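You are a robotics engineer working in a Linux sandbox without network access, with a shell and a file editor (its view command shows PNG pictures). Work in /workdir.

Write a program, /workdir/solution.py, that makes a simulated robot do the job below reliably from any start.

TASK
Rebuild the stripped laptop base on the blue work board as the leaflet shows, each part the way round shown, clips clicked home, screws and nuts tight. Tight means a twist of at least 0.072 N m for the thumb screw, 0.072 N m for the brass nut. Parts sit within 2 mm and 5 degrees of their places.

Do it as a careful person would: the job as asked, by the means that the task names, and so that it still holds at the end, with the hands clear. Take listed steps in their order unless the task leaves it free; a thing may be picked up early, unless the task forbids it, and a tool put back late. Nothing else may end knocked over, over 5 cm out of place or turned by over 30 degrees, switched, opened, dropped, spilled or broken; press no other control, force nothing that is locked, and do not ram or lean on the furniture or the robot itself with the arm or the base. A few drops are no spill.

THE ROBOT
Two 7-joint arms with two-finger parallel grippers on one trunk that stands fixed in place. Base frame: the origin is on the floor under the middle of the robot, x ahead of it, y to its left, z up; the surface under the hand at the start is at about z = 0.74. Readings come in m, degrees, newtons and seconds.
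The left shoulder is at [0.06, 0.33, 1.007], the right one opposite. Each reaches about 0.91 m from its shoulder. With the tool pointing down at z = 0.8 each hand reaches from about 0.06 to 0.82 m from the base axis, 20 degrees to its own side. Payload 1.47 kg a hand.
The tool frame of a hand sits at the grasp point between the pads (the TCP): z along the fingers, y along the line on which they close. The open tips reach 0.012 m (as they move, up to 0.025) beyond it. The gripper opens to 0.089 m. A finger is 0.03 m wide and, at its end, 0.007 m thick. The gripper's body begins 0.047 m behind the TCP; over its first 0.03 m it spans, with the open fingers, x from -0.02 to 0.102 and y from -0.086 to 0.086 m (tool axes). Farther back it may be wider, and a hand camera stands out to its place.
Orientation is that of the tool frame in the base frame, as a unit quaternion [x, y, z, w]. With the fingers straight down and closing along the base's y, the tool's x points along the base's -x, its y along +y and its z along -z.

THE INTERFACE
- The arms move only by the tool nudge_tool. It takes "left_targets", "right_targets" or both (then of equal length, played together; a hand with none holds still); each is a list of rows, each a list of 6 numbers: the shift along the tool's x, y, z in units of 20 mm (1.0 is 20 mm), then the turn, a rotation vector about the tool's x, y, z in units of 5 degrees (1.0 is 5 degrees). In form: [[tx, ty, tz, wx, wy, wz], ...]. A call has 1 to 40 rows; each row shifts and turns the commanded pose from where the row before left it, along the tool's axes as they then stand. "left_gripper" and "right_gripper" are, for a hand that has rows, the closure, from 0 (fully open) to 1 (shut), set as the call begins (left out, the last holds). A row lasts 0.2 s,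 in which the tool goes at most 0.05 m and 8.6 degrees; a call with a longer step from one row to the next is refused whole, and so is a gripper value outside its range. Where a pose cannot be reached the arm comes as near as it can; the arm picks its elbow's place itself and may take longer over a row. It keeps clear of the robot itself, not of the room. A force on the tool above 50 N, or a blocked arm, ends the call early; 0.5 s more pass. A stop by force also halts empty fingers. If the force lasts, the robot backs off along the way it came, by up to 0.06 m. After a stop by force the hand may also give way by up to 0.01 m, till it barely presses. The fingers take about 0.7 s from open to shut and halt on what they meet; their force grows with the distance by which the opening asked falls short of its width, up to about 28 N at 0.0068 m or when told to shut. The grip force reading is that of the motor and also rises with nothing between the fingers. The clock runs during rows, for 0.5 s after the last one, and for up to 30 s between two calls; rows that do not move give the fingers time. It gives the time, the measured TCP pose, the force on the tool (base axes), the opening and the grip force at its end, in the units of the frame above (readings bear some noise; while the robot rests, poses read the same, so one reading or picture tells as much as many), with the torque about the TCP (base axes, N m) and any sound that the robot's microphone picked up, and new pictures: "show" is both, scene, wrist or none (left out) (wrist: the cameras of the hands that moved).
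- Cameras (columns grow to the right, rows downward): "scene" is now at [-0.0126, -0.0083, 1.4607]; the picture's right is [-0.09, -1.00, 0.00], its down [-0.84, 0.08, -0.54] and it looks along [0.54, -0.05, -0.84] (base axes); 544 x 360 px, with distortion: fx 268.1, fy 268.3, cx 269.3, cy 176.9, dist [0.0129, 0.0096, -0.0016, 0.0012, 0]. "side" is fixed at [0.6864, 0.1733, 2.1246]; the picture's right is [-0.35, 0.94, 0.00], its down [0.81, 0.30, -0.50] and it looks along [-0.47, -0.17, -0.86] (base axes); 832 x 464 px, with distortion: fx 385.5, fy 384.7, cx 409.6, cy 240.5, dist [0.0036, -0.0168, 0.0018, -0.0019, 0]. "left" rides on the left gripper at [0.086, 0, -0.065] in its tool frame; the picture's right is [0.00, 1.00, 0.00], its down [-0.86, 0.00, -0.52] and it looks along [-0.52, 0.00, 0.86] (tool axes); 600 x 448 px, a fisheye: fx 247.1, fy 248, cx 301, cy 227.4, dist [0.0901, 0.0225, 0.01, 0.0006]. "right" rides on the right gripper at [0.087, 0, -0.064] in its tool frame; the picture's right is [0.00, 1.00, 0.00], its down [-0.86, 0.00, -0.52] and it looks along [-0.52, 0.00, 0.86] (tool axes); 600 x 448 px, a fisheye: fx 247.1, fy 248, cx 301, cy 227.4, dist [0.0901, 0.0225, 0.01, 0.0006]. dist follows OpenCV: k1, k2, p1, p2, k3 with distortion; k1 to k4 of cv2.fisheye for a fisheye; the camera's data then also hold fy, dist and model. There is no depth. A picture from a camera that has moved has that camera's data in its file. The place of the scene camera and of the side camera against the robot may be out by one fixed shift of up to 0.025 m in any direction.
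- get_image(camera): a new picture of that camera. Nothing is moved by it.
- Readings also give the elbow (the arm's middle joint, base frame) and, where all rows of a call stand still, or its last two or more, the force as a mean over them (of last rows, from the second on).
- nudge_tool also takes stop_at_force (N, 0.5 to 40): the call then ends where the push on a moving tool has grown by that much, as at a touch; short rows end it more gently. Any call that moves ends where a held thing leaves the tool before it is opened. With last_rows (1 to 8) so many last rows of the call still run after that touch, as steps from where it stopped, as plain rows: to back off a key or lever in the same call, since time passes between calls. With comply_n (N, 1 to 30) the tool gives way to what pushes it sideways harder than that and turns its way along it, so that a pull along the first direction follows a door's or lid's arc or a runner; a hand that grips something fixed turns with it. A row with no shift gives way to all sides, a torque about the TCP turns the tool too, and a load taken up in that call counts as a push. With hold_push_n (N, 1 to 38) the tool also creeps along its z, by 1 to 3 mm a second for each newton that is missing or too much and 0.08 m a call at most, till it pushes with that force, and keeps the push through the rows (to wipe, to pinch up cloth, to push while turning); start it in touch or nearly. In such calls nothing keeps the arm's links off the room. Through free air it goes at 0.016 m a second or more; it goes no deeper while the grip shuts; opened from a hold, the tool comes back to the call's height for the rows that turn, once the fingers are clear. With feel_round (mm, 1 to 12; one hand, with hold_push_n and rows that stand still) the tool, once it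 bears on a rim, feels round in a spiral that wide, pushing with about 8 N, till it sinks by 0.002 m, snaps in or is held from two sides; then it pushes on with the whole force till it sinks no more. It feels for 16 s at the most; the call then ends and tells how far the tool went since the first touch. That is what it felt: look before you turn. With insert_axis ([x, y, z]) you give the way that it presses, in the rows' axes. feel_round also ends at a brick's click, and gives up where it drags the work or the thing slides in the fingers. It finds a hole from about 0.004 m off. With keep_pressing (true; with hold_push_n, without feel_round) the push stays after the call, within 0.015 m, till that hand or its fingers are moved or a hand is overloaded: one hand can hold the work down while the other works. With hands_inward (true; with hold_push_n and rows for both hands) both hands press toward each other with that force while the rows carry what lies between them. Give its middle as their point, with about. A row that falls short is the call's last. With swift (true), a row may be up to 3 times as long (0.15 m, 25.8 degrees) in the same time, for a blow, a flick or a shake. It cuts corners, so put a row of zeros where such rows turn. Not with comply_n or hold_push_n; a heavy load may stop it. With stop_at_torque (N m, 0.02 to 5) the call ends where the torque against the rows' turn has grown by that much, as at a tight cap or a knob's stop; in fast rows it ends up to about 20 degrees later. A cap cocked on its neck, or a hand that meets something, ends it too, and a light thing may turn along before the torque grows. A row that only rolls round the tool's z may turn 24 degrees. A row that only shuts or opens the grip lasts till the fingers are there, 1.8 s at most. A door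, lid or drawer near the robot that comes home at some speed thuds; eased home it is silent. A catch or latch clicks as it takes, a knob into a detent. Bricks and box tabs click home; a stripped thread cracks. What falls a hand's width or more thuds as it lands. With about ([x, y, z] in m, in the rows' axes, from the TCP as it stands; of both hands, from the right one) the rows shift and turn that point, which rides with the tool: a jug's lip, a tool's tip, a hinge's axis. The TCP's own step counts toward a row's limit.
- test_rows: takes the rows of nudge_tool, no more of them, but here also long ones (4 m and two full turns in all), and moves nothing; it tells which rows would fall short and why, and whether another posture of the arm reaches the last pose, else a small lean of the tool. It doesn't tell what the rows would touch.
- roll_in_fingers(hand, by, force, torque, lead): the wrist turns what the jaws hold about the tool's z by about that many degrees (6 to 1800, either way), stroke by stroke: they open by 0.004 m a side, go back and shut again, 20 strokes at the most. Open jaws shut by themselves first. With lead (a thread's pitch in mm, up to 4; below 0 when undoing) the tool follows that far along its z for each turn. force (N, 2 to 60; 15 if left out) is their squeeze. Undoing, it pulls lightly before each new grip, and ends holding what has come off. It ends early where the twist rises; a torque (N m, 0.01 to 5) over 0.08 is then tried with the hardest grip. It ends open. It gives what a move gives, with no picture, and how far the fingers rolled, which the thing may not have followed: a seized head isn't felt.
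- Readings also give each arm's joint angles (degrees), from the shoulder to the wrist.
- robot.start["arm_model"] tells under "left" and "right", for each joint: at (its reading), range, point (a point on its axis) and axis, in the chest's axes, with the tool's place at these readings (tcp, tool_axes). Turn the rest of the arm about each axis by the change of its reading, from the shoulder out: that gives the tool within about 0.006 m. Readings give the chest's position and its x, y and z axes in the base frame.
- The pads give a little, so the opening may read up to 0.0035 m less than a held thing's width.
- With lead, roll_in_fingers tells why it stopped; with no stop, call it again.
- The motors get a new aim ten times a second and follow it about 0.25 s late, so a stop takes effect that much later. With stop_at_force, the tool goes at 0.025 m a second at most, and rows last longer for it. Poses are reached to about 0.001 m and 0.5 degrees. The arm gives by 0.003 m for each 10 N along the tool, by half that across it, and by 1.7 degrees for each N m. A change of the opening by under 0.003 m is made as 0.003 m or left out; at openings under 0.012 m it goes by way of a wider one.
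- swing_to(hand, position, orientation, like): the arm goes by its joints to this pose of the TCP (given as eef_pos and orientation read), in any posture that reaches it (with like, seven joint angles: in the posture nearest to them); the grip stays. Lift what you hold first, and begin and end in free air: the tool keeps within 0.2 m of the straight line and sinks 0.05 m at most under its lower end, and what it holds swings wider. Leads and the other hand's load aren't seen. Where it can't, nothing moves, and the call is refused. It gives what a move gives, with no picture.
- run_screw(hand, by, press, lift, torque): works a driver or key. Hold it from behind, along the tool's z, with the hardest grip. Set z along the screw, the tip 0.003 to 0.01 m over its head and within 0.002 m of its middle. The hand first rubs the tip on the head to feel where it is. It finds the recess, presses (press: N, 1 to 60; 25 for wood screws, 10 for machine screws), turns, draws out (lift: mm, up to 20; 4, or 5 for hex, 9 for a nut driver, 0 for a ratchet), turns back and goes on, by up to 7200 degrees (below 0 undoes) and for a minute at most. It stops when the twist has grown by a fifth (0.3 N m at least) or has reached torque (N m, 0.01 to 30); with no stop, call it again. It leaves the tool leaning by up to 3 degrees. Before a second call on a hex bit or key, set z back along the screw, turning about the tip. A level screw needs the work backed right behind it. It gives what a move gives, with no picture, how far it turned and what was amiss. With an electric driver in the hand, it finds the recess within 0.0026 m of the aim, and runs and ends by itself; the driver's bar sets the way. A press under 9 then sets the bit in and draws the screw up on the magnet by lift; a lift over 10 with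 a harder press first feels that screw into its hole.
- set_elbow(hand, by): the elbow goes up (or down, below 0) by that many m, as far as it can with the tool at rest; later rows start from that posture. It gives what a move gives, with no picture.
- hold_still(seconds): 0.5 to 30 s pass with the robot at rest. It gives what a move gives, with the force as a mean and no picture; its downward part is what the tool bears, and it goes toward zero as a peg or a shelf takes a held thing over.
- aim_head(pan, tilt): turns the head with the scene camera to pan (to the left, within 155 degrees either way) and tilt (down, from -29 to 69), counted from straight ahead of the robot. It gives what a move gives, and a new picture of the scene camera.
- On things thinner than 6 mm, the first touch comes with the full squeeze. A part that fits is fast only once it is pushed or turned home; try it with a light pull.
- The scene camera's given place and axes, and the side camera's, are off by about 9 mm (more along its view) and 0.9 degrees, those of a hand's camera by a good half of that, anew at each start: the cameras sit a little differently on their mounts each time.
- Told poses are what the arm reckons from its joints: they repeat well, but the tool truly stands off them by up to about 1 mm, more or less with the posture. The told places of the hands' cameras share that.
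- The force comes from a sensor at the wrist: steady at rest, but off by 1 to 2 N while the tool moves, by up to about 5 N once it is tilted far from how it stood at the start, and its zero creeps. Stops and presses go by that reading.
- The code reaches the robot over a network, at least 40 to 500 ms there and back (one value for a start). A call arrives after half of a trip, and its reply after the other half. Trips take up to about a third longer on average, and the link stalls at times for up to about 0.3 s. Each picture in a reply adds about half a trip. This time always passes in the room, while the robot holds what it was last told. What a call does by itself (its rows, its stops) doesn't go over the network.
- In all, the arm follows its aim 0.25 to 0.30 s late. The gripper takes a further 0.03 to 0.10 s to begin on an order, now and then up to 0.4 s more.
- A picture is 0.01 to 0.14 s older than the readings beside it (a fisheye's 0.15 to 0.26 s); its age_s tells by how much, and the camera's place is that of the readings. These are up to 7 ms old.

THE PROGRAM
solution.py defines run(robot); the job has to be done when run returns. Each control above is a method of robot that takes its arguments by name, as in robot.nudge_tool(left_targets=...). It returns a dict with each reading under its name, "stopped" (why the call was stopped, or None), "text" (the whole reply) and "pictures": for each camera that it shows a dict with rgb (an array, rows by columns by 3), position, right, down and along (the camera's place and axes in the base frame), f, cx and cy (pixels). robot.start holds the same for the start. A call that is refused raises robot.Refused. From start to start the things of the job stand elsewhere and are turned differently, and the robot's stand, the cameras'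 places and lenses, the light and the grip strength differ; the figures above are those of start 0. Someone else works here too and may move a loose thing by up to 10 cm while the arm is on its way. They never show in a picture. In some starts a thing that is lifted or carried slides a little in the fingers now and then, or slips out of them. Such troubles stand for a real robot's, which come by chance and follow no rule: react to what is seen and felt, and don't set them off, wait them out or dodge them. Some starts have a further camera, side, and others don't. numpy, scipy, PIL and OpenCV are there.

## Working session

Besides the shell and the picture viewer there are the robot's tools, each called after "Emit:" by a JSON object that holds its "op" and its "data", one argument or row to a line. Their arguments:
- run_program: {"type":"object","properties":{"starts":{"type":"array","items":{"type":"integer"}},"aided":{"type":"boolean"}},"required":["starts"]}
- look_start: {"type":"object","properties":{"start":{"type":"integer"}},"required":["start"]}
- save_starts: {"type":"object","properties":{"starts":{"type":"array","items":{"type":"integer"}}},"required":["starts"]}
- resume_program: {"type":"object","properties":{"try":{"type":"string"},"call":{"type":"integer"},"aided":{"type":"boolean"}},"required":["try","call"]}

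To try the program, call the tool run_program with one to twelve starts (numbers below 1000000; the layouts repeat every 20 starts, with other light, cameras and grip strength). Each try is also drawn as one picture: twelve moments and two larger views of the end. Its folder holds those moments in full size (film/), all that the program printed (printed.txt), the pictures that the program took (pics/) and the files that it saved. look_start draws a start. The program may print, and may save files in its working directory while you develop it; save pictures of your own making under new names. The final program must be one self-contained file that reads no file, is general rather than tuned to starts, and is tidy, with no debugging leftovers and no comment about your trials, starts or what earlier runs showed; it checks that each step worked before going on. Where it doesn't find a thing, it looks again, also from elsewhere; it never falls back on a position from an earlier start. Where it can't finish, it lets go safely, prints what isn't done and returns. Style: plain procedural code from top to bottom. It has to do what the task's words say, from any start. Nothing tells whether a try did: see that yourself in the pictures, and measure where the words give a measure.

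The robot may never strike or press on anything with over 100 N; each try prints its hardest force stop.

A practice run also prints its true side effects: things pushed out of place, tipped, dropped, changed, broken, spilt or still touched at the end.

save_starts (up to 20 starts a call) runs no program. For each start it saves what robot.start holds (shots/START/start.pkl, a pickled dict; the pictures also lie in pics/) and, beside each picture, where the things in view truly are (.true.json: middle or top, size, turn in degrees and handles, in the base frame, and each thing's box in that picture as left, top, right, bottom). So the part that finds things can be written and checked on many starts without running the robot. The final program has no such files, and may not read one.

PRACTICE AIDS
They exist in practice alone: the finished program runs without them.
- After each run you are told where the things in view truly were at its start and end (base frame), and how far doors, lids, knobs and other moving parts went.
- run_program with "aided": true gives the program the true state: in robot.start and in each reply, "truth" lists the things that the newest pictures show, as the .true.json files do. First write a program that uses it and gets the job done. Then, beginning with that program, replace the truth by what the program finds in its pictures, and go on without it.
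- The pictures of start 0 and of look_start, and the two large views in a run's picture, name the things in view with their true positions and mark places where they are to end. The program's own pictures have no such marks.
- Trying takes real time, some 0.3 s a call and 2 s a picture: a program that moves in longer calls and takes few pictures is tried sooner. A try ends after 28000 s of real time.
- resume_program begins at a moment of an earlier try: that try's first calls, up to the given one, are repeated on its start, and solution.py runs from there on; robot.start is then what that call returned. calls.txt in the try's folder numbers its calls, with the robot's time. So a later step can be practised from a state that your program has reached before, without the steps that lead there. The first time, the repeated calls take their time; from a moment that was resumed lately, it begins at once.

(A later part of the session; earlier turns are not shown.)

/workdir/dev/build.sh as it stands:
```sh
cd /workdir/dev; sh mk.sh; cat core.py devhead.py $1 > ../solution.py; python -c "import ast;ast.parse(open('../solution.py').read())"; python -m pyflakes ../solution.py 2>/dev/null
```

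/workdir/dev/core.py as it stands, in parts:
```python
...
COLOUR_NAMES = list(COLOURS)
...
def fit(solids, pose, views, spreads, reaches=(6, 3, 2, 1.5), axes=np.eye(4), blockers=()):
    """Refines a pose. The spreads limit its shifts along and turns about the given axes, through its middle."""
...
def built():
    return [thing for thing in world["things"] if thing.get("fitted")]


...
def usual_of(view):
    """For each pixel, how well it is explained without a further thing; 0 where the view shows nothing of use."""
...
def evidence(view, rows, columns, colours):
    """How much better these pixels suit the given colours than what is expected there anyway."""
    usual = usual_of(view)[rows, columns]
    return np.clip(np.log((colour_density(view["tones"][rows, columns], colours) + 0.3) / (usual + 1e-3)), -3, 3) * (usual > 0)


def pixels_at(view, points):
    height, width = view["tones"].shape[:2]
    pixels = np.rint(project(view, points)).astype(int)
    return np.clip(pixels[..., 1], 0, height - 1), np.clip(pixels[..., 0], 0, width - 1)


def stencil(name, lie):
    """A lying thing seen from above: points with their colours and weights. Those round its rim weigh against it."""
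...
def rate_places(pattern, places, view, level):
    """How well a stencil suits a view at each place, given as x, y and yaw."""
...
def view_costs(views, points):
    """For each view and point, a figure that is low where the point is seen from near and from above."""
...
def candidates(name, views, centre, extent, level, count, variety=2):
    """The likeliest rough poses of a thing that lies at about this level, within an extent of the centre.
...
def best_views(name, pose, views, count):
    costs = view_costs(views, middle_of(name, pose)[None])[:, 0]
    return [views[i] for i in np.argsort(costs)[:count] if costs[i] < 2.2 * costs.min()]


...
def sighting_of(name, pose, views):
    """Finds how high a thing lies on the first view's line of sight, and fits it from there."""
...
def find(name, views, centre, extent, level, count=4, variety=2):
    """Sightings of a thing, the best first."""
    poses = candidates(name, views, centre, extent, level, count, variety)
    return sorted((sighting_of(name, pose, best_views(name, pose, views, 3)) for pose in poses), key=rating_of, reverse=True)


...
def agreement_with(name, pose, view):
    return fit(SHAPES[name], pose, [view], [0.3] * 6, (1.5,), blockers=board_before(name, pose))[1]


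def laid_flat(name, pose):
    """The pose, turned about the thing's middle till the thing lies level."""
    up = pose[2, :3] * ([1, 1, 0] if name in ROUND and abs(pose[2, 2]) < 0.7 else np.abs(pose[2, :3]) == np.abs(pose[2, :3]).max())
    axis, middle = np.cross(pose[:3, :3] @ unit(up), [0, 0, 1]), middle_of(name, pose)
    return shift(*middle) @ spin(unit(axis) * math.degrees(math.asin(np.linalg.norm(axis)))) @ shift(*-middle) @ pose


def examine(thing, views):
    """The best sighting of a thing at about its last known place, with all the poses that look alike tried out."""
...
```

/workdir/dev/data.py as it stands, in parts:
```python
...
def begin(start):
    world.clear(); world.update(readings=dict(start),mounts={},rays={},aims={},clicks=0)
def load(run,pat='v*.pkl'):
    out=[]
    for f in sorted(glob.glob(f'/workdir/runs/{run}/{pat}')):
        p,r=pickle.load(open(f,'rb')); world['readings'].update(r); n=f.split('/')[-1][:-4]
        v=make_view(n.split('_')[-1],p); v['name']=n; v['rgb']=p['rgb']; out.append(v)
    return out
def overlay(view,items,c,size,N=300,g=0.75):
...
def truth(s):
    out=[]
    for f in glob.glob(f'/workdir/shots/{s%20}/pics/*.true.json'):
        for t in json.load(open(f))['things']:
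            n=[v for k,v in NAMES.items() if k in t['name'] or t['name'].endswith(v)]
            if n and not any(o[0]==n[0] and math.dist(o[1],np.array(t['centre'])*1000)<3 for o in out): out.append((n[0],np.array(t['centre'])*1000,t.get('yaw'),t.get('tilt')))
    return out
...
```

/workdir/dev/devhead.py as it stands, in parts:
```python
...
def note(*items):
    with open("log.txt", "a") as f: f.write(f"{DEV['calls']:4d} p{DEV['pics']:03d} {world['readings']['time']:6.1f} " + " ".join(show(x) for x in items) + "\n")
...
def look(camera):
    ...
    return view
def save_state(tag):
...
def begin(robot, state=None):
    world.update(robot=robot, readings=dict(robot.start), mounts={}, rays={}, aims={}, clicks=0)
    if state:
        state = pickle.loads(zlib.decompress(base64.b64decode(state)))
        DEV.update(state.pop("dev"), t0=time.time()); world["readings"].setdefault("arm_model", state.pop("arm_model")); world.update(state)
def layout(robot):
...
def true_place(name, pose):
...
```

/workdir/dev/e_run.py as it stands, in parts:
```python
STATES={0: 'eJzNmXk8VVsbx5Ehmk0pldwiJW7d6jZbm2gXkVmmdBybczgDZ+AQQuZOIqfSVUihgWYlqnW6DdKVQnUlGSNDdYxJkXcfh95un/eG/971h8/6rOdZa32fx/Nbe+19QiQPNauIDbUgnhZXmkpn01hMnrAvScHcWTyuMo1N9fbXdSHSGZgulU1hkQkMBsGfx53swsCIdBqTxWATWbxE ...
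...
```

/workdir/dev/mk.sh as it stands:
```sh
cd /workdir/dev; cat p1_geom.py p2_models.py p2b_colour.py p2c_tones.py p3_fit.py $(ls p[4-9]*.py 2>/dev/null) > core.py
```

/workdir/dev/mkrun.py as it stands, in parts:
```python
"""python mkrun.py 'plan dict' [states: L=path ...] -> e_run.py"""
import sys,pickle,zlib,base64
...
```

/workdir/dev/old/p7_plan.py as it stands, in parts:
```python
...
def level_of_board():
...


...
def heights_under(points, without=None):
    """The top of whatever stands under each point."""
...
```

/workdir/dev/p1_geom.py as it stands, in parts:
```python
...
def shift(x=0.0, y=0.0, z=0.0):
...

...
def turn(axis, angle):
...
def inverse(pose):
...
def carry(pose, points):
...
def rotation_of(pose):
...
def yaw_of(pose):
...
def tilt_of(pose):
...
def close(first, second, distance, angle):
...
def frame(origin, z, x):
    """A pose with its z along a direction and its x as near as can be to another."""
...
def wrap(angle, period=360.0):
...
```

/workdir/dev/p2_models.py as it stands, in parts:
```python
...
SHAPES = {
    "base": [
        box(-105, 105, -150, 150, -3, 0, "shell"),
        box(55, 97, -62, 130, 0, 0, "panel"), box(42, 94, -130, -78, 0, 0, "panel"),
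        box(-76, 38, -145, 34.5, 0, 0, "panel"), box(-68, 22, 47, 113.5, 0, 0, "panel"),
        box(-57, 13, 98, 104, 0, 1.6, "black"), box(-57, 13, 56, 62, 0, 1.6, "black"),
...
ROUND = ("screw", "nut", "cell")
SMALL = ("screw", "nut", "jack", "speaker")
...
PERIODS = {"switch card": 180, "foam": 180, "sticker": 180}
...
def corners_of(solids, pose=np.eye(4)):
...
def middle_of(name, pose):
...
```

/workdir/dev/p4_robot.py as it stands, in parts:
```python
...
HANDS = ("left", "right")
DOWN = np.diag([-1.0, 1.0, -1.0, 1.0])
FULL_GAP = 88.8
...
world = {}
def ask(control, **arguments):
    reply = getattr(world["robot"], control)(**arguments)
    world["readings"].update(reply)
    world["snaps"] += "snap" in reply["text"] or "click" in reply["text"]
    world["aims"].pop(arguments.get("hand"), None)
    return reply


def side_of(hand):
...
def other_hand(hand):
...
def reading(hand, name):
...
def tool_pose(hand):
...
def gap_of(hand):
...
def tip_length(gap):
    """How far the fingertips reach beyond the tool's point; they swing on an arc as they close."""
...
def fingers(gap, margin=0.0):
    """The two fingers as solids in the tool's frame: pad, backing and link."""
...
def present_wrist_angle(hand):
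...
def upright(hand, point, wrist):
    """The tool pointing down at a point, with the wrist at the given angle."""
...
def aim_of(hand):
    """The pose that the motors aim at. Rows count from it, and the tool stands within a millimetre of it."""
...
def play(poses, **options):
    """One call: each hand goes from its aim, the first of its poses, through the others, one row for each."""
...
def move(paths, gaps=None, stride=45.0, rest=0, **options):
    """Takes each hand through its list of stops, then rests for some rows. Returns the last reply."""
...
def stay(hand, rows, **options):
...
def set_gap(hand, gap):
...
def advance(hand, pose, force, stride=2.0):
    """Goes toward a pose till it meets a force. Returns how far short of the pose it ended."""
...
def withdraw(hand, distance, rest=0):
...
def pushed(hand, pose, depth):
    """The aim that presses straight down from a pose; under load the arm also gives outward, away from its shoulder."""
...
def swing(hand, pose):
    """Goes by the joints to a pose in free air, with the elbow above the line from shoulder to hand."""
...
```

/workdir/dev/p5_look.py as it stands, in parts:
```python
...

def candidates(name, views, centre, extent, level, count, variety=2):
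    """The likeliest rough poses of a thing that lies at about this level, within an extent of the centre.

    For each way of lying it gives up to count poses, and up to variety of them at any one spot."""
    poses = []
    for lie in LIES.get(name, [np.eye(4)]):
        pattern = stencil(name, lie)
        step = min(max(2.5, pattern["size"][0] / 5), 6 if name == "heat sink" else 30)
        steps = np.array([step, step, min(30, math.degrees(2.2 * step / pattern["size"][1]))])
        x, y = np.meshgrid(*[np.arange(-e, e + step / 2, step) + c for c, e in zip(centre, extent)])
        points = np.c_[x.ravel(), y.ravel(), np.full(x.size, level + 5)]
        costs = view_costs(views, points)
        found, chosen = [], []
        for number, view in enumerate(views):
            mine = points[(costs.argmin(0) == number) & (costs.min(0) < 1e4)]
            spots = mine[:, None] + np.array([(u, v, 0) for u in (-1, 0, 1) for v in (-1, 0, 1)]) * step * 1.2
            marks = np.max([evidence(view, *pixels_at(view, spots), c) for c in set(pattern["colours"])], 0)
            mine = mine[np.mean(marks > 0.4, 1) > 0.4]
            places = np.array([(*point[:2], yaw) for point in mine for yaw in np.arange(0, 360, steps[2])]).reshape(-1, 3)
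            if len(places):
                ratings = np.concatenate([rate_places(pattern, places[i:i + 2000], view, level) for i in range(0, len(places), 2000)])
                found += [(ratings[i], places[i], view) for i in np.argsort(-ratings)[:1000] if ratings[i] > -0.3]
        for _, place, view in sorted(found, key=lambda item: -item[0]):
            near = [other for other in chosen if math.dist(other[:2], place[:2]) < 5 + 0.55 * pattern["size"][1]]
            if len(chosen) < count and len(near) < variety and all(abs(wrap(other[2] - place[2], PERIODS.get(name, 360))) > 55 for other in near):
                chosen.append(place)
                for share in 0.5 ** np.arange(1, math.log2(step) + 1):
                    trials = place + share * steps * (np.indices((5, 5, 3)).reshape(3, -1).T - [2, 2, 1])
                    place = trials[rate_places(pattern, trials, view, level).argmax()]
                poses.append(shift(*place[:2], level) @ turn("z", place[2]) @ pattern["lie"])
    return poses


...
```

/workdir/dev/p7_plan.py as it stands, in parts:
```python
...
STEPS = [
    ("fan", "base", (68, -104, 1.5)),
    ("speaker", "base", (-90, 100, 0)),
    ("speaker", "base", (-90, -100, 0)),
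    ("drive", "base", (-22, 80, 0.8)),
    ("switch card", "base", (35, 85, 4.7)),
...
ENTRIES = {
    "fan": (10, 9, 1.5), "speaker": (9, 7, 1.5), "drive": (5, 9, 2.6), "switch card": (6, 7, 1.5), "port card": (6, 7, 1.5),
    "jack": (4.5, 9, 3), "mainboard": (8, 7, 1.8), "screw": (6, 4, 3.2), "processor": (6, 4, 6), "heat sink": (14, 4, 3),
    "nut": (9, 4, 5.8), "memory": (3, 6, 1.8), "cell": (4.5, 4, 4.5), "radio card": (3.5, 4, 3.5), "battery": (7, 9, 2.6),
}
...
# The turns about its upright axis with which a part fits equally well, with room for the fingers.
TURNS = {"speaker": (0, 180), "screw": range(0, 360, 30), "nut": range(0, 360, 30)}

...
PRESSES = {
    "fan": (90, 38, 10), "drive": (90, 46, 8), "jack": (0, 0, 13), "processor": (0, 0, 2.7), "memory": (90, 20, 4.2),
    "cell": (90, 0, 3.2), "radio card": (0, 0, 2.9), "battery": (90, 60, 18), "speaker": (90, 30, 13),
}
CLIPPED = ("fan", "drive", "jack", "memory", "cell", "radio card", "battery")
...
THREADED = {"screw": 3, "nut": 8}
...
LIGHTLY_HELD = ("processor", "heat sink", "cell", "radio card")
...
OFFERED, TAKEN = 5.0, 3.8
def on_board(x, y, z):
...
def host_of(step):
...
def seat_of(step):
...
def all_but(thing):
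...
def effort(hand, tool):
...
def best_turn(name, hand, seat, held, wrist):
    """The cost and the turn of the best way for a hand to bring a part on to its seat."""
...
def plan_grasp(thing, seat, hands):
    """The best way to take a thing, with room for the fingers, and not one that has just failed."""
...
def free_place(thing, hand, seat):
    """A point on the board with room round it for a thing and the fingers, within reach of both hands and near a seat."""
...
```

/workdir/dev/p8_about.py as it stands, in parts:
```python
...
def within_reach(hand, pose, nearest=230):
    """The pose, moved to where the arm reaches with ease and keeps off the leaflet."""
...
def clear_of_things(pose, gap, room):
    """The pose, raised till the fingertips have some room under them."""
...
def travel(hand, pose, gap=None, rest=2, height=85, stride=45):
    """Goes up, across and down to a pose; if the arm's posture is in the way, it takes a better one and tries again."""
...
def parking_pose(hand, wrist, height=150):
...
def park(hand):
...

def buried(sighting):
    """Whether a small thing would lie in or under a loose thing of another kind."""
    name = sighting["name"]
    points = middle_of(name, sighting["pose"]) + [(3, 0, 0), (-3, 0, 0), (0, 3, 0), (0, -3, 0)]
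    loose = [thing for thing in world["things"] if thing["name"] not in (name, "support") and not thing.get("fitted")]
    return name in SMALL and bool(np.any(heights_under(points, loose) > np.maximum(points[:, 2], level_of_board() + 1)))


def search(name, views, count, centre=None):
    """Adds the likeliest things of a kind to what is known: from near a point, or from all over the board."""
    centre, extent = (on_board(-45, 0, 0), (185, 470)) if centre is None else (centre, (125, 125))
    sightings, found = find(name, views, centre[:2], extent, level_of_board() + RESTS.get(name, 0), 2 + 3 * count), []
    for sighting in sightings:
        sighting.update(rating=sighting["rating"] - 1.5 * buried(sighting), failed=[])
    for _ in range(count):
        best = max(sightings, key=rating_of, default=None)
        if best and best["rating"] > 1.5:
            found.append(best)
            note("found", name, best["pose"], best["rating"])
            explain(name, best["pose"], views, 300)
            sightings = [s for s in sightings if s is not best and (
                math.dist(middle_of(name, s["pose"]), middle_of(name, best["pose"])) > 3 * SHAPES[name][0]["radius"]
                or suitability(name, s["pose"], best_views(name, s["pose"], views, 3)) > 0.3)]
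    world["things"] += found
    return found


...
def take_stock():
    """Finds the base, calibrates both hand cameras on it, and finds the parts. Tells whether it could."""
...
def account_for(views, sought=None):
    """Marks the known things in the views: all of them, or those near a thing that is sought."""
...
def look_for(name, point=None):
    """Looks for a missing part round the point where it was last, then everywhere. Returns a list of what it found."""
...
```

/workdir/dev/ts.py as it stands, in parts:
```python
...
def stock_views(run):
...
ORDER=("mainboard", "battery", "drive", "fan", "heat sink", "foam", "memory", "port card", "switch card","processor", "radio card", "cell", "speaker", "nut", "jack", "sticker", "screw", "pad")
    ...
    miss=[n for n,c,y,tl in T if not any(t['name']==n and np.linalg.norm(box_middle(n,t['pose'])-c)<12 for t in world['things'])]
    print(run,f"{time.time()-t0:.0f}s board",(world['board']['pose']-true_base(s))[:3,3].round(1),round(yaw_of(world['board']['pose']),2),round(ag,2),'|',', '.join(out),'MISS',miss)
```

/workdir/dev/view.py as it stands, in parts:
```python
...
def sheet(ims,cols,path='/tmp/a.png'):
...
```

```bash
cd /workdir/dev; cat > p9_handle.py <<'EOF'
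# ---------------------------------------------------------------- taking things

def look_at(hand, thing):
    return account_for([look(hand)], thing)[0]


def above(hand, thing, tool):
    """A pose with the camera close over a thing, and the wrist turned as for the given pose of the tool."""
    point = middle_of(thing["name"], thing["pose"]) if thing["name"] != "heat sink" else carry(thing["pose"], [40, -22, 0])
    height = max(corners_of(SHAPES[thing["name"]], thing["pose"])[:, 2].max(), level_of_board() + 15) + 42
    pose = shift(*point[:2], height) @ turn("z", yaw_of(tool @ DOWN)) @ DOWN
    return clear_of_things(within_reach(hand, pose @ shift(-70, 0, 0)), FULL_GAP, 10)


def look_round(hand, thing):
    """Pictures of a small thing from all sides."""
    views, wrists = [], (35, 130, 230, 325)
    for wrist in wrists if present_wrist_angle(hand) < 180 else wrists[::-1]:
        pose = upright(hand, middle_of(thing["name"], thing["pose"]) + [0, 0, 48], wrist)
        travel(hand, clear_of_things(within_reach(hand, pose), FULL_GAP, 12), height=62)
        views.append(look_at(hand, thing))
    return views


def approach(thing, seat):
    """Looks closely at a thing till a hand stands right over it, ready to take it. Returns the plan, or None."""
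    name, plan = thing["name"], plan_grasp(thing, seat, HANDS)
    if plan is None:
        return None
    hand = plan["hand"]
    park(other_hand(hand))
    travel(hand, above(hand, thing, plan["tool"]), FULL_GAP)
    views = [look_at(hand, thing)]
    for _ in range(5):
        sighting = examine(thing, views)
        unsure = sighting["rating"] < 3.5 or tilt_of(sighting["pose"]) > 30
        if name in ("jack", "nut") and len(views) == 1 and sighting["rating"] > 2 and unsure:
            views += look_round(hand, thing)
            sighting = examine(thing, views)
        if len(views) > 1 and agreement_with(name, sighting["pose"], views[-1]) < 0.25:
            note("moved?", agreement_with(name, sighting["pose"], views[-1]))
            views = views[-1:]
            sighting = examine(thing, views)
        if sighting["rating"] < 2:
            return None
        thing["pose"] = sighting["pose"]
        plan = plan_grasp(thing, seat, [hand])
        if plan is None:
            return None
        ready = clear_of_things(plan["tool"] @ shift(0, 0, -22), plan["gap"] + 25, 4)
        note("plan", plan["hand"], plan["purpose"], plan["held"], plan["gap"], plan["cost"], agreement_with(name, sighting["pose"], views[-1]))
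        if len(views) > 1 and close(ready, tool_pose(hand), 8, 12):
            move({hand: [ready @ shift(0, 0, 3)]}, {hand: plan["gap"]}, stride=4, rest=1)
            return plan
        travel(hand, ready, min(plan["gap"] + 25, FULL_GAP), height=62)
        views.append(look_at(hand, thing))
    return None


def holds(plan):
    return max(plan["width"] - 3, 0.8) < gap_of(plan["hand"]) < plan["width"] + 2


def seen_in_hand(thing, grip, view):
    """The pose in the tool's frame at which a view shows a held thing, and how well it agrees."""
    view = {**view, "blockers": view["blockers"][:1]}
    pose, agreement = fit(SHAPES[thing["name"]], view["tool"] @ grip, [view], [2, 0.5, 1.5, 1, 3, 1], (6, 3, 2, 1.5), view["tool"])
    return inverse(view["tool"]) @ pose, agreement


def take(thing, plan):
    """Closes the hand on a thing, and notes how the thing sits in it. Tells whether it holds."""
    hand = plan["hand"]
    short = advance(hand, plan["tool"], 4, 4)
    note("down", short, (inverse(plan["tool"]) @ tool_pose(hand))[:3, 3], gap_of(hand), reading(hand, "force"))
    if short < 2:
        set_gap(hand, max(plan["width"] - 8, 0))
        error = inverse(tool_pose(hand)) @ plan["tool"]
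        note("shut", error, gap_of(hand), reading(hand, "force"), reading(hand, "grasp_force"))
        if holds(plan):
            plan["grip"] = shift(error[0, 3], 0, error[2, 3]) @ turn("y", rotation_of(error)[1]) @ inverse(plan["held"])
            plan["seen"], plan["agreement"] = seen_in_hand(thing, plan["grip"], look(hand))
            note("in hand", (plan["seen"] - plan["grip"])[:3, 3], rotation_of(plan["seen"] @ inverse(plan["grip"])), plan["agreement"])
            thing["pose"], world["snapped"] = plan["pose"], False
            return True
        set_gap(hand, plan["gap"])
    thing["failed"].append((plan["tool"], plan["gap"]))
    withdraw(hand, 30)
    return False


def still_held(thing, plan):
    """Notes where a held thing now is, or about where it has fallen. Tells whether it is still in the hand."""
    thing["pose"] = tool_pose(plan["hand"]) @ plan["grip"]
    if not holds(plan):
        note("LOST", thing["name"], thing["pose"], gap_of(plan["hand"]))
        corners = corners_of(SHAPES[thing["name"]], thing["pose"])
        thing["pose"][2, 3] -= (corners[:, 2] - heights_under(corners, all_but(thing))).min()
    return holds(plan)


def bring(thing, plan, pose):
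    """Carries a held thing to a pose of the tool. Tells whether it is still in the hand."""
    hand = plan["hand"]
    withdraw(hand, 12)
    if still_held(thing, plan):
        depth = tool_pose(hand)[2, 3] - corners_of(SHAPES[thing["name"]], thing["pose"])[:, 2].min()
        travel(hand, pose, height=50 + max(depth, 25), stride=30)
    return still_held(thing, plan)


def release(plan):
    set_gap(plan["hand"], min(plan["width"] + 4.5, FULL_GAP))
    withdraw(plan["hand"], 24, 2)


def lay_down(thing, plan, seat):
    """Lays a held thing on a free part of the board."""
    name, hand = thing["name"], plan["hand"]
    place = free_place(thing, hand, seat)
    lying = laid_flat(name, upright(hand, place, 100 if present_wrist_angle(hand) < 180 else 260) @ plan["grip"])
    lying = shift(*(place - middle_of(name, lying))[:2], place[2] - corners_of(SHAPES[name], lying)[:, 2].min()) @ lying
    pose = lying @ inverse(plan["grip"])
    if bring(thing, plan, shift(0, 0, 14) @ pose):
        advance(hand, pose, 4, 3)
        note("laid", (tool_pose(hand) - pose)[:3, 3], reading(hand, "force"))
        thing["pose"] = lying
        release(plan)


def hand_over(thing, plan, seat):
    """Turns a held thing's top toward the other hand, which takes it from there. Returns that hand's plan, or None."""
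    name, giver, taker = thing["name"], plan["hand"], other_hand(plan["hand"])
    inverted = plan["grip"][2, 2] > 0.5
    height, yaw, lean, across = (190, 90, 90, [1, 0, 0]) if inverted else (125, -90, -45, [0, 0, -1])
    if not bring(thing, plan, shift(430, 0, level_of_board() + height) @ turn("z", yaw * side_of(giver)) @ DOWN @ turn("y", lean)):
        return None
    held = frame([0, 0, 0], [0, 0, -1], plan["grip"][:3, :3].T @ across)
    corners = corners_of(SHAPES[name][:1], inverse(held))
    width, views = np.ptp(corners[:, 1]), []
    held = held @ shift(0, 0, corners[:, 2].min() + TAKEN - tip_length(width - 1))
    for x, z in ((-70, -35), (0, -22)):
        travel(taker, thing["pose"] @ held @ shift(x, 0, z), min(width + 33, FULL_GAP))
        views.append(look(taker))
        thing["pose"], agreement = fit(SHAPES[name], thing["pose"], views, [3, 3, 3, 1, 1, 0.01], (9, 5, 3, 1.5), thing["pose"],
                                       [(fingers(gap_of(giver), 0.6), tool_pose(giver))])
        note("offered", (inverse(tool_pose(giver)) @ thing["pose"] - plan["grip"])[:3, 3], agreement, inverse(thing["pose"] @ held) @ tool_pose(taker))
    direct = name in THREADED and best_turn(name, taker, seat, held, 322)[0] < 25
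    taking = {"hand": taker, "pose": thing["pose"], "held": held, "tool": thing["pose"] @ held, "width": width, "gap": width + 8,
              "purpose": "put" if direct else "move"}
    move({taker: [taking["tool"] @ shift(0, 0, -15)]}, {taker: taking["gap"]}, stride=4, rest=1)
    if agreement > 0.25 and take(thing, taking):
        set_gap(giver, min(plan["width"] + 10, FULL_GAP))
        move({giver: [shift(*-35 * thing["pose"][:3, 2]) @ aim_of(giver)]}, stride=10)
        park(giver)
        return taking
    park(taker)
    lay_down(thing, plan, seat)
    return None


# ---------------------------------------------------------------- fitting parts

def refit_host(step, views, extra=()):
    """Fits the base or the mainboard to views from near a seat, and lets all that is fitted follow."""
    host = host_of(step)
    blockers = [(SHAPES[t["name"]], t["pose"]) for t in built() if t is not host and t is not world["base"]]
    pose, agreement = fit(SHAPES[host["name"]], host["pose"], views, [2, 2, 0.6, 0.15, 0.15, 0.6], (6, 3, 2, 1.5), blockers=blockers + list(extra))
    note("host", host["name"], (pose @ shift(*step[2]))[:3, 3] - seat_of(step)[:3, 3], rotation_of(inverse(host["pose"]) @ pose), agreement)
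    if agreement > 0.3:
        change = pose @ inverse(host["pose"])
        for thing in built():
            thing["pose"] = change @ thing["pose"]


def follow_slip(thing, plan, view, afresh):
    """Corrects the grip for any slide since the thing was taken; afresh, it goes by this view alone."""
    seen, agreement = seen_in_hand(thing, plan["grip"], view)
    if agreement < 0.7 * plan["agreement"]:
        fits = [seen_in_hand(thing, shift(x, 0, z) @ plan["grip"], view) for x in (-8, -4, 0, 4, 8) for z in (0, 4)]
        seen, agreement = max(fits, key=lambda pair: pair[1])
    note("slip", (seen - plan["seen"])[:3, 3], rotation_of(seen @ inverse(plan["seen"])), agreement, gap_of(plan["hand"]))
    if agreement > 0.3 and (afresh or not close(seen, plan["seen"], 0.9, 2.5)):
        plan["grip"] = seen if afresh else seen @ inverse(plan["seen"]) @ plan["grip"]
        plan["seen"] = seen


def start_thread(hand):
    """Turns a screw or nut that stands on its thread by most of a turn. Tells whether it then holds against a light pull."""
    start = aim_of(hand)
    down = pushed(hand, start, 2.5)
    play({hand: [start] + [down @ turn("z", angle) for angle in range(0, 286, 15)]}, stop_at_torque=0.15)
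    note("turned", inverse(start) @ tool_pose(hand), reading(hand, "force"), reading(hand, "moment"))
    end = shift(*(start - down)[:3, 3]) @ aim_of(hand)
    move({hand: [end @ shift(0, 0, -2.5)]}, stride=2.5, rest=2)
    pull = -reading(hand, "force")[2]
    note("pulled", inverse(start) @ tool_pose(hand), reading(hand, "force"))
    move({hand: [end]})
    return pull > 1.2


def put(thing, step, plan):
    """Brings a held part on to its seat and lets it go there. Tells whether it did."""
    name, hand = thing["name"], plan["hand"]
    entry, force, landing = ENTRIES[name]
    wrist = 322 if name in THREADED else present_wrist_angle(hand)
    turned = turn("z", best_turn(name, hand, seat_of(step), inverse(plan["grip"]), wrist)[1])

    def goal(height):
        return shift(0, 0, height) @ seat_of(step) @ turned @ inverse(plan["grip"])

    def offset():
        return inverse(seat_of(step) @ turned) @ tool_pose(hand) @ plan["grip"]

    for attempt in range(2):
        if not bring(thing, plan, within_reach(hand, goal(entry + 32) @ shift(-55, 0, 0))):
            return False
        views = [look(hand)]
        move({hand: [goal(entry + 32), goal(entry + 7)]}, stride=30, rest=2)
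        if not still_held(thing, plan):
            return False
        views.append(look(hand))
        follow_slip(thing, plan, views[-1], attempt > 0 or name in ("mainboard", "heat sink"))
        for view in views:
            view["blockers"].append((SHAPES[name], view["tool"] @ plan["grip"]))
        refit_host(step, views)
        move({hand: [goal(entry + 3), goal(-4)]}, stride=1.5, stop_at_force=force)
        note("touch", offset(), reading(hand, "force"), reading(hand, "moment"), gap_of(hand))
        if offset()[2, 3] > landing and holds(plan) and name not in LIGHTLY_HELD:
            stay(hand, 3, hold_push_n=force + 1, feel_round=2.5)
            note("felt", offset(), reading(hand, "force"))
            stay(hand, 3, hold_push_n=1)
            note("eased", offset(), reading(hand, "force"))
        landed = offset()[2, 3] <= landing or world["snapped"]
        if not holds(plan) or landed and (name not in THREADED or start_thread(hand) or name == "screw"):
            release(plan)
            thing["pose"] = seat_of(step) @ turned
            return True
    lay_down(thing, plan, seat_of(step))
    return False


def seated(thing, step, height=None):
    """Whether a part lies in its seat, or so near that pressing or screwing brings it home."""
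    name, error = thing["name"], inverse(seat_of(step)) @ thing["pose"]
    twist = 0 if name in ROUND else wrap(yaw_of(error), 180 if name in TURNS else 360)
    height = height or (7 if name in THREADED else 3.5 if name in PRESSES else 2)
    return math.hypot(*error[:2, 3]) <= (2 if name in CLIPPED else 1.6) and error[2, 3] <= height and abs(twist) <= 3.5 and tilt_of(error) <= 7


def inspect(thing, step, hand):
    """Looks from two sides at a part under the hand, and notes its pose. Tells whether the pictures show it clearly."""
    name, views = thing["name"], [look(hand)]
    travel(hand, above(hand, thing, tool_pose(hand)), FULL_GAP, height=62)
    views.append(look(hand))
    refit_host(step, views, [(SHAPES[name], thing["pose"])])
    seen, agreement = fit(SHAPES[name], thing["pose"], views, [2, 2, 2, 2, 2, 3], (8, 4, 2, 1.5))
    note("CHECK", name, inverse(seat_of(step)) @ seen, agreement, true_place(name, seen))
    if agreement > 0.3:
        thing["pose"] = seen
    return agreement > 0.3


def over_seat(step, hand, bearing, gap, height):
    """The pose with the fingertips at a height over a seat and closing along a bearing, the easier way round."""
    poses = [seat_of(step) @ shift(0, 0, height + tip_length(gap)) @ turn("z", bearing + 90 + flip) @ DOWN for flip in (0, 180)]
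    return min(poses, key=lambda pose: effort(hand, pose))


def press(step, hand, stages):
    """Presses a part down with the fingertips, harder at each stage of force and stride, till it snaps in."""
    bearing, gap, top = PRESSES[step[0]]
    pose = over_seat(step, hand, bearing, gap, top)
    start = pushed(hand, pose, -4)
    travel(hand, start @ shift(0, 0, -6), gap, 3, 62)
    for force, stride in stages:
        if not world["snapped"]:
            move({hand: [start, pushed(hand, pose, 36)]}, stride=stride, stop_at_force=force)
            note("pressed", force, (tool_pose(hand) - pose)[:3, 3], reading(hand, "force"))
    withdraw(hand, 24, 2)


def tighten(step, hand):
    """Rolls a screw or nut between the fingertips till it is tight, and tries that once more. Tells whether it is."""
    stops = 0
    for _ in range(6):
        pose = over_seat(step, hand, 90, 20, THREADED[step[0]])
        travel(hand, pose @ shift(0, 0, -18), 20, 3, 62)
        short = advance(hand, pose, 3, 2)
        if short > 1:
            withdraw(hand, 0.5)
        note("set", short, (tool_pose(hand) - pose)[:3, 3], reading(hand, "force"), reading(hand, "joint angles"))
        text = ask("roll_in_fingers", hand=hand, by=120 if stops else 1440, force=25, torque=0.12, lead=0.05)["text"]
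        note("rolled", (tool_pose(hand) - pose)[:3, 3], gap_of(hand), reading(hand, "force"), reading(hand, "joint angles"))
        withdraw(hand, 18)
        stops = stops + 1 if "twist" in text else 0
        if stops == 2 or "nothing" in text:
            break
    return stops == 2


def secure(thing, step, hand):
    """Looks whether a part is in its seat, and presses or screws it home. Tells whether it is home."""
    name = thing["name"]
    if not (inspect(thing, step, hand) and seated(thing, step)):
        return False
    if name in THREADED:
        return tighten(step, hand)
    if name in CLIPPED:
        if not world["snapped"]:
            press(step, hand, ((26, 3), (38, 3), (40, 5)))
        return world["snapped"]
    if name in PRESSES and not seated(thing, step, 1):
        press(step, hand, ((8, 2),))
        return inspect(thing, step, hand) and seated(thing, step, 1.6)
    return True


def next_part(step):
    """The loose part for a step: the nearest to its seat, unless that can't be taken. None if none is found."""
    def loose():
        return [thing for thing in world["things"] if thing["name"] == step[0] and not thing.get("fitted")]

    def cost(thing):
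        distance = math.dist(thing["pose"][:2, 3], seat_of(step)[:2, 3])
        return distance + 1000 * (len(thing["failed"]) >= 3 and distance > 40)

    if all(len(thing["failed"]) == 3 for thing in loose()):
        look_for(step[0])
    return min(loose(), key=cost, default=None)


def move_part(thing, step, plan):
    """Takes a part, and puts it on its seat or where it is better had. Returns the hand that seated it, or None."""
    if not take(thing, plan):
        return None
    if plan["purpose"] == "hand over":
        plan = hand_over(thing, plan, seat_of(step))
    if plan and plan["purpose"] == "move":
        lay_down(thing, plan, seat_of(step))
    elif plan and put(thing, step, plan):
        return plan["hand"]
    return None


def do_step(step):
    """Finds a part and fits it, beginning anew from wherever it lies if something goes wrong. Tells whether it did."""
    name, world["snapped"] = step[0], False
    for _ in range(10):
        thing = next_part(step)
        if thing is None:
            return False
        plan = approach(thing, seat_of(step))
        if plan is None:
            world["things"] = all_but(thing)
            look_for(name, middle_of(name, thing["pose"]))
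            continue
        hand = plan["hand"] if seated(thing, step) else move_part(thing, step, plan)
        if hand and secure(thing, step, hand):
            thing["fitted"] = True
            return True
    return False


EOF
cat > z_run.py <<'EOF'
def run(robot):
    world.update(robot=robot, readings=dict(robot.start), mounts={}, rays={}, aims={}, snapped=False)
    steps = list(STEPS)
    if take_stock():
        while steps and do_step(steps[0]):
            steps.pop(0)
    if "board" in world:
        for hand in HANDS:
            park(hand)
    print("Not done: " + ", ".join(step[0] for step in steps) if steps else "All parts are fitted.")
EOF
python - <<'EOF'
s=open('p4_robot.py').read()
s=s.replace('''world["snaps"] += "snap"''','''world["snapped"] |= "snap"''')
open('p4_robot.py','w').write(s)
s=open('p7_plan.py').read()
s=s.replace('''TURNS = {"speaker": (0, 180), "screw"''','''TURNS = {"speaker": (0, 180), "switch card": (0, 180), "screw"''')
open('p7_plan.py','w').write(s)
s=open('p8_about.py').read()
a=s.index("def buried(sighting):"); b=s.index("def search(")
s=s[:a]+'''def doubt(name, pose):
    """How much speaks against a sighting: it is of a known thing, or a small thing would lie in a loose one of another kind."""
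    middle = middle_of(name, pose)
    if any(thing["name"] == name and math.dist(middle_of(name, thing["pose"]), middle) < 10 for thing in world["things"]):
        return 10
    points = middle + [(3, 0, 0), (-3, 0, 0), (0, 3, 0), (0, -3, 0)]
    loose = [thing for thing in world["things"] if thing["name"] not in (name, "support") and not thing.get("fitted")]
    return 1.5 * (name in SMALL and np.any(heights_under(points, loose) > max(middle[2], level_of_board() + 1)))


'''+s[b:]
s=s.replace('''sighting["rating"] - 1.5 * buried(sighting)''','''sighting["rating"] - doubt(name, sighting["pose"])''')
open('p8_about.py','w').write(s)

s=open('devhead.py').read()
s=s.replace("aims={}, clicks=0)","aims={}, snapped=False)")
open('devhead.py','w').write(s)
s=open('data.py').read()
s=s.replace("aims={},clicks=0)","aims={},snapped=False)")
open('data.py','w').write(s)

open('mkrun.py','w').write('''"""python mkrun.py 'plan dict or ALL' [states: L=path ...] -> e_run.py   (L f: fresh start with a saved stock)"""
import sys,pickle,zlib,base64
plans=sys.argv[1]; states={}
if plans=='ALL': plans='{L: list(range(19)) for L in range(20)}'
for a in sys.argv[2:]:
    L,p=a.split('='); st=pickle.load(open('/workdir/runs/'+p,'rb'))
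    st['dev']={k:st['dev'][k] for k in ('calls','pics')}
    if 'stock' in p and L.endswith('f'): st['dev']={'calls':0,'pics':0}; st['fresh']=True; st['aims']={}
    states[int(L.rstrip('f'))]=base64.b64encode(zlib.compress(pickle.dumps(st))).decode()
open('/workdir/dev/e_run.py','w').write(f"""STATES={states!r}
PLANS={plans}
def run(robot):
    L = list(STATES)[0] if len(PLANS) == 1 and STATES else layout(robot)
    begin(robot, STATES.get(L)); world["layout"] = L
    try:
        if L not in STATES:
            if not take_stock(): print("NO STOCK"); return
            save_state("stock")
        elif world.pop("fresh", None):
            for hand in HANDS: swing(hand, parking_pose(hand, 180 - 140 * side_of(hand), 200))
        for i in PLANS[L]:
            if isinstance(i, str): exec(i); continue
            note("STEP", i, STEPS[i][0]); ok = do_step(STEPS[i]); save_state(i)
            if not ok: print("FAILED", i, STEPS[i][0]); note("FAILED", i)
            if not ok and i in (7, 10, 11): break
        for hand in HANDS: park(hand)
        note("END")
    except Exception:
        traceback.print_exc()
""")
''')
EOF
sh mk.sh; python ts.py 009_start1 009_start0 009_start13
```

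```text
009_start1 25s board [ 0.5 -0.1 -0.8] 0.07 0.58 | sp 5.5 e0 t0/0, sp 5.0 e1 t1/0, nu 6.2 e1 t2/0, nu 5.9 e1 t2/0, ja 3.6 e1 t2/0, sc 4.7 e1 t95/90, sc 3.4 e416 t81/90 MISS ['screw']
009_start0 22s board [-0.1 -0.6 -0.2] 0.05 0.6 | sp 4.5 e0 t0/0, sp 4.5 e0 t0/0, nu 6.0 e1 t4/0, nu 5.6 e1 t3/0, ja 4.3 e0 t2/0, sc 3.8 e1 t90/90, sc 3.3 e1 t91/90 MISS []
009_start13 23s board [-0.7 -0.6 -0.2] 0.11 0.48 | sp 4.2 e1 t1/0, sp 3.8 e2 t0/0, nu 5.6 e2 t0/0, nu 5.4 e1 t1/0, ja 4.0 e1 t1/0, sc 5.2 e3 t90/90, sc 4.4 e1 t87/90 MISS []
```

```bash
cd /workdir/dev; cat > /tmp/q.py <<'EOF'
import sys; sys.path.insert(0,'/workdir/dev')
from ts import *
vs,ag=stock_views('009_start1')
for name in ORDER: search(name,vs,max(1,sum(st[0]==name for st in STEPS)))
for t in world['things']:
    if t['name'] in('screw','radio card'): print(t['name'],middle_of(t['name'],t['pose']),t['rating'],t['pose'][:3,2])
print([ (n,c) for n,c,y,tl in truth(1) if n in('screw','radio card')])
EOF
python /tmp/q.py
```

```text
screw [477.04 421.91 753.72] 4.700937740916615 [ 0.83 -0.55 -0.09]
screw [ 281.24 -112.95  755.31] 3.3696883544497247 [-0.99  0.06  0.15]
[('screw', array([245., 301., 754.])), ('screw', array([474., 423., 754.]))]
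```

```bash
cd /workdir/dev; cat > /tmp/q.py <<'EOF'
import sys; sys.path.insert(0,'/workdir/dev')
from ts import *
vs,ag=stock_views('009_start1')
for name in ORDER[:10]: search(name,vs,max(1,sum(st[0]==name for st in STEPS)))
for t in world['things']: print(t['name'],middle_of(t['name'],t['pose']),round(t.get('rating',0),1))
for s in find('radio card',vs,on_board(-45,0,0)[:2],(185,470),level_of_board()+8,5): print(s['pose'][:3,3],s['rating'])
c=np.array([281,-113,757.])
costs=view_costs(vs,c[None])[:,0]; print(costs.round(0))
ims=[overlay(vs[i],[],c,90,300) for i in np.argsort(costs)[:4]]
V.sheet(ims,4)
EOF
python /tmp/q.py
```

```text
base [439.27  20.05 748.65] 4.9
mainboard [ 507.68 -269.97  762.56] 4.4
battery [553.46 341.18 756.12] 3.6
drive [460.54 234.76 750.37] 5.4
fan [ 389.58 -335.44  752.87] 4.0
heat sink [ 318.21 -205.53  765.38] 3.7
foam [302.06 314.85 751.41] 5.7
memory [285.26 137.71 756.  ] 4.3
memory [285.33  35.47 755.68] 4.3
port card [375.19 224.71 756.52] 5.2
switch card [368.3  364.77 756.04] 5.4
processor [284.99 -52.69 756.11] 5.5
[560.78  80.82 748.35] 0.03607149096688511
[562.    68.49 746.02] -0.11502385128716619
[563.55  61.12 746.34] -0.1343138538327595
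[549.9  -32.97 761.21] -0.4284647265497463
[553.18  84.46 756.13] -0.4699481415580723
[4.24e+02 3.35e+08 2.29e+02 3.29e+08 8.46e+08 2.61e+02 8.47e+08 2.64e+08 9.54e+08 3.73e+08 1.60e+09 6.13e+08 1.46e+09 4.90e+08 1.42e+09 4.60e+08]
```

View /tmp/a.png

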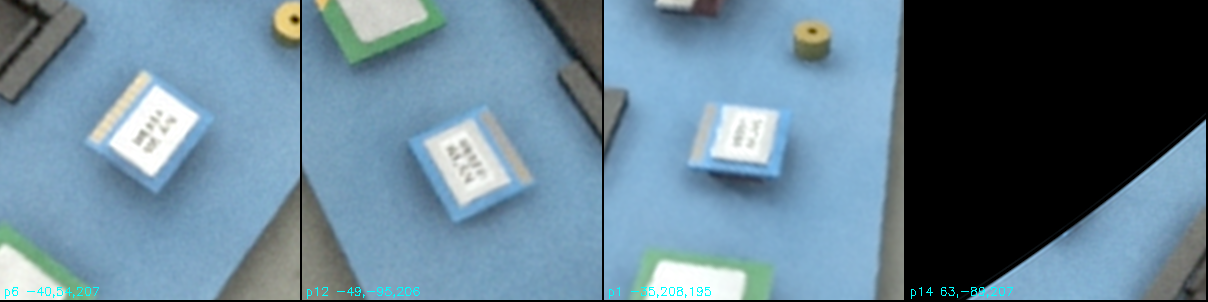

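```bash
cd /workdir/dev; cat > /tmp/q.py <<'EOF'
import sys; sys.path.insert(0,'/workdir/dev')
from ts import *
vs,ag=stock_views('009_start1')
for name in ORDER[:10]: search(name,vs,max(1,sum(st[0]==name for st in STEPS)))
pat=stencil('radio card',np.eye(4)); print(len(pat['points']),pat['size'],np.bincount(pat['colours']))
v=vs[2]
pl=np.array([(x,y,0.) for x in np.arange(276,294,1.) for y in np.arange(-120,-100,1.)])
r=rate_places(pat,pl,v,level_of_board()+8); print(pl[r.argmax()],r.max())
p=pl[r.argmax()]
pts=pat['points']+[p[0],p[1],level_of_board()+8]
rows,cols=pixels_at(v,pts); ev=evidence(v,rows,cols,pat['colours'])
for c in set(pat['colours']):
    for sg in (1,-1):
        m=(pat['colours']==c)&(pat['weights']*sg>0)
        if m.any(): print(COLOUR_NAMES[c],sg,m.sum(),pat['weights'][m].sum().round(2),ev[m].mean().round(2),np.median(v['tones'][rows[m],cols[m]],0),np.median(usual_of(v)[rows[m],cols[m]]))
s=sighting_of('radio card',shift(p[0],p[1],level_of_board()+8),best_views('radio card',shift(p[0],p[1],756),vs,3)); print(s['rating'],s['pose'][:3,3])
EOF
python /tmp/q.py; cd ../runs; grep -h "found radio" 009*/log.txt 010*/log.txt | cut -c1-120;  ls -d 009* 010* | wc -l
```

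```text
110 [27. 30.] [ 9  0  0  0  0  0  0  0  0  0 28  0  0  0 73]
[ 285. -118.    0.] 1.5474322687734887
any 1 9 0.19 1.57 [0.36 0.05 0.02] 1.0026424
blue 1 28 0.38 -0.12 [0.12 0.73 0.  ] 64.08083
white 1 35 0.43 3.0 [ 0.59  0.23 -0.03] 1.0085025
white -1 38 -1.4 -2.98 [-0.14  0.75  0.02] 257.10413
3.859828824347138 [ 284.9  -118.62  755.6 ]
  48 p022   79.0 found radio card [ 334.88 -218.26  756.06] 4.58
  48 p022   86.2 found radio card [ 284.9  -118.61  755.62] 3.85
  48 p022   79.4 found radio card [ 434.94 -118.22  756.68] 4.50
  48 p022   75.5 found radio card [ 284.35 -217.51  757.42] 4.24
  48 p022   78.7 found radio card [ 435.92 -218.17  755.56] 4.75
  48 p022   77.2 found radio card [ 335.02 -167.87  757.05] 4.56
  48 p022   70.5 found radio card [435.03 -18.5  757.59] 2.87
  48 p022   89.0 found radio card [335.16 -17.99 756.81] 4.70
15grep: 010*/log.txt: No such file or directory
```

```bash
cd /workdir/dev; cat > /tmp/q.py <<'EOF'
import sys; sys.path.insert(0,'/workdir/dev')
from ts import *
vs,ag=stock_views('009_start1')
for name in ORDER[:10]: search(name,vs,max(1,sum(st[0]==name for st in STEPS)))
pat=stencil('radio card',np.eye(4)); L=level_of_board()+8
for p in candidates('radio card',vs,on_board(-45,0,0)[:2],(185,470),L,8):
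    pl=np.array([[*p[:2,3],yaw_of(p)]]); i=view_costs(vs,np.array([[*p[:2,3],L+5]]))[:,0].argmin()
    print(pl,i,rate_places(pat,pl,vs[i],L))
v=vs[2]
for dx,dy,yw in [(0,0,0),(2.7,0,0),(2.7,2.7,0),(-2.7,2.7,0),(2.7,2.7,11),(-2.7,-2.7,11)]:
    print(dx,dy,yw,rate_places(pat,np.array([[285+dx,-118+dy,yw]]),v,L))
EOF
python /tmp/q.py
```

```text
[[ 555.44  -31.68 -178.49]] 1 [0.85]
[[558.81  80.37   2.84]] 1 [0.86]
[[555.44  84.42 178.68]] 8 [-3.]
[[555.44  58.77  85.08]] 1 [0.83]
[[558.81  66.19  -2.84]] 1 [0.86]
[[558.81 -28.31   2.84]] 1 [0.86]
[[ 286.11 -118.08 -178.49]] 2 [0.82]
[[ 285.44 -119.43  -87.73]] 2 [1.17]
0 0 0 [1.55]
2.7 0 0 [0.79]
2.7 2.7 0 [0.34]
-2.7 2.7 0 [-1.06]
2.7 2.7 11 [0.05]
-2.7 -2.7 11 [-0.53]
```

```bash
cd /workdir/dev; python - <<'EOF'
s=open('p5_look.py').read()
a=s.index("def candidates(")
s=s[:a]+'''def best_apart(name, rated_places, size, count, variety):
    """The best-rated places, each a rating, a place and a view: up to variety of them, turned differently, at any one spot."""
    chosen = []
    for item in sorted(rated_places, key=lambda item: -item[0]):
        near = [place for _, place, _ in chosen if math.dist(place[:2], item[1][:2]) < 5 + 0.55 * size]
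        if len(chosen) < count and len(near) < variety and all(abs(wrap(place[2] - item[1][2], PERIODS.get(name, 360))) > 55 for place in near):
            chosen.append(item)
    return chosen


'''+s[a:]
s=s.replace("found, chosen = [], []","found, refined = [], []")
a=s.index("        for _, place, view in sorted(found"); b=s.index("    return poses\n",a)
s=s[:a]+'''        for rating, place, view in best_apart(name, found, pattern["size"][1], 3 * count + 3, variety + 1):
            for share in 0.5 ** np.arange(1, math.log2(step) + 1):
                trials = place + share * steps * (np.indices((5, 5, 3)).reshape(3, -1).T - [2, 2, 1])
                ratings = rate_places(pattern, trials, view, level)
                rating, place = ratings.max(), trials[ratings.argmax()]
            refined.append((rating, place, view))
        for _, place, _ in best_apart(name, refined, pattern["size"][1], count, variety):
            poses.append(shift(*place[:2], level) @ turn("z", place[2]) @ pattern["lie"])
'''+s[b:]
s=s.replace("if ratings[i] > -0.3]","if ratings[i] > -0.6]").replace("step = min(max(2.5, pattern[\"size\"][0] / 5)","step = min(max(2.5, pattern[\"size\"][0] / 6)")
open('p5_look.py','w').write(s)
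s=open('ts.py').read()
s=s.replace("""    print(run,""","""    miss+=[n for n in set(x[0] for x in STEPS) if sum(t['name']==n for t in world['things'])<sum(x[0]==n for x in STEPS)]
    low=min((round(t['rating'],1),t['name']) for t in world['things'])
    print(run,low,""")
open('ts.py','w').write(s)
EOF
sh mk.sh; (python ts.py 009_start1 009_start0 009_start13 009_start3 009_start6 009_start10 & python ts.py 009_start16 009_start19 011_start2 011_start4 011_start9; wait) 2>&1 | cut -c1-260
```

```text
009_start16 (np.float64(3.0), 'screw') 30s board [ 0.4 -0.  -0.3] 0.05 0.62 | sp 4.6 e1 t1/0, sp 3.5 e1 t1/0, nu 6.1 e1 t1/0, nu 6.1 e1 t2/0, ja 4.4 e1 t2/0, sc 4.0 e2 t91/90, sc 3.0 e6 t92/90 MISS []
009_start19 (np.float64(3.5), 'screw') 32s board [ 0.3 -0.3  0.5] -0.09 0.46 | sp 5.2 e2 t0/0, sp 5.2 e2 t1/0, nu 5.9 e1 t1/0, nu 5.6 e1 t1/0, ja 3.8 e1 t2/0, sc 5.1 e2 t85/90, sc 3.5 e1 t86/90 MISS []
011_start2 (np.float64(2.5), 'speaker') 33s board [ 0.1 -0.9  0.3] -0.03 0.55 | sp 4.6 e1 t0/0, sp 2.5 e9 t83/90, nu 5.9 e1 t2/0, nu 5.9 e1 t2/0, ja 4.7 e1 t1/0, sc 4.4 e2 t89/90, sc 4.2 e2 t90/90 MISS []
011_start4 (3.7, 'battery') 33s board [-0.3 -0.1 -0.4] 0.09 0.65 | sp 4.8 e2 t1/0, sp 4.5 e1 t0/0, nu 6.0 e1 t1/0, nu 5.6 e1 t1/0, ja 5.0 e1 t91/90, sc 5.3 e1 t91/90, sc 5.2 e1 t87/90 MISS []
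011_start9 (3.4, 'battery') 33s board [-0.2  0.3  0.4] -0.02 0.52 | sp 4.2 e1 t26/27, sp 4.0 e1 t0/0, nu 5.9 e1 t2/0, nu 4.8 e1 t89/90, ja 4.7 e1 t89/90, sc 4.9 e2 t90/90, sc 4.4 e3 t88/90 MISS []
009_start1 (3.0, 'sticker') 35s board [ 0.5 -0.1 -0.8] 0.07 0.58 | sp 5.5 e0 t0/0, sp 5.0 e1 t1/0, nu 6.2 e1 t2/0, nu 6.0 e1 t2/0, ja 3.6 e1 t2/0, sc 4.7 e1 t95/90, sc 3.3 e2 t93/90 MISS []
009_start0 (np.float64(3.0), 'screw') 31s board [-0.1 -0.6 -0.2] 0.05 0.6 | sp 4.5 e0 t0/0, sp 4.5 e0 t0/0, nu 6.0 e1 t4/0, nu 5.6 e1 t2/0, ja 4.3 e0 t2/0, sc 3.3 e1 t91/90, sc 3.0 e5 t89/90 MISS []
009_start13 (3.6, 'battery') 34s board [-0.7 -0.6 -0.2] 0.11 0.48 | sp 4.2 e1 t0/0, sp 3.8 e2 t0/0, nu 5.7 e2 t0/0, nu 5.4 e1 t1/0, ja 4.0 e1 t1/0, sc 5.2 e3 t90/90, sc 4.4 e1 t87/90 MISS []
009_start3 (2.8, 'battery') 34s board [-0.5 -1.9  0.7] -0.08 0.33 | sp 4.2 e1 t1/0, sp 4.0 e1 t1/0, nu 4.4 e0 t7/0, nu 3.9 e1 t1/0, ja 4.1 e1 t0/0, sc 4.6 e3 t89/90, sc 4.0 e2 t91/90 MISS []
009_start6 (3.1, 'fan') 33s board [-0.2 -1.6  0.8] -0.02 0.44 | sp 5.5 e1 t1/0, sp 4.9 e2 t0/0, nu 6.0 e0 t1/0, nu 5.3 e0 t0/0, ja 5.0 e1 t0/0, sc 4.9 e2 t88/90, sc 4.0 e6 t88/90 MISS []
009_start10 (3.2, 'battery') 30s board [ 0.  -0.7 -0.1] 0.06 0.51 | sp 5.2 e1 t0/0, sp 4.3 e1 t1/0, nu 6.0 e1 t2/0, nu 5.6 e1 t2/0, ja 3.4 e1 t4/0, sc 4.5 e2 t91/90, sc 4.2 e3 t95/90 MISS []
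```

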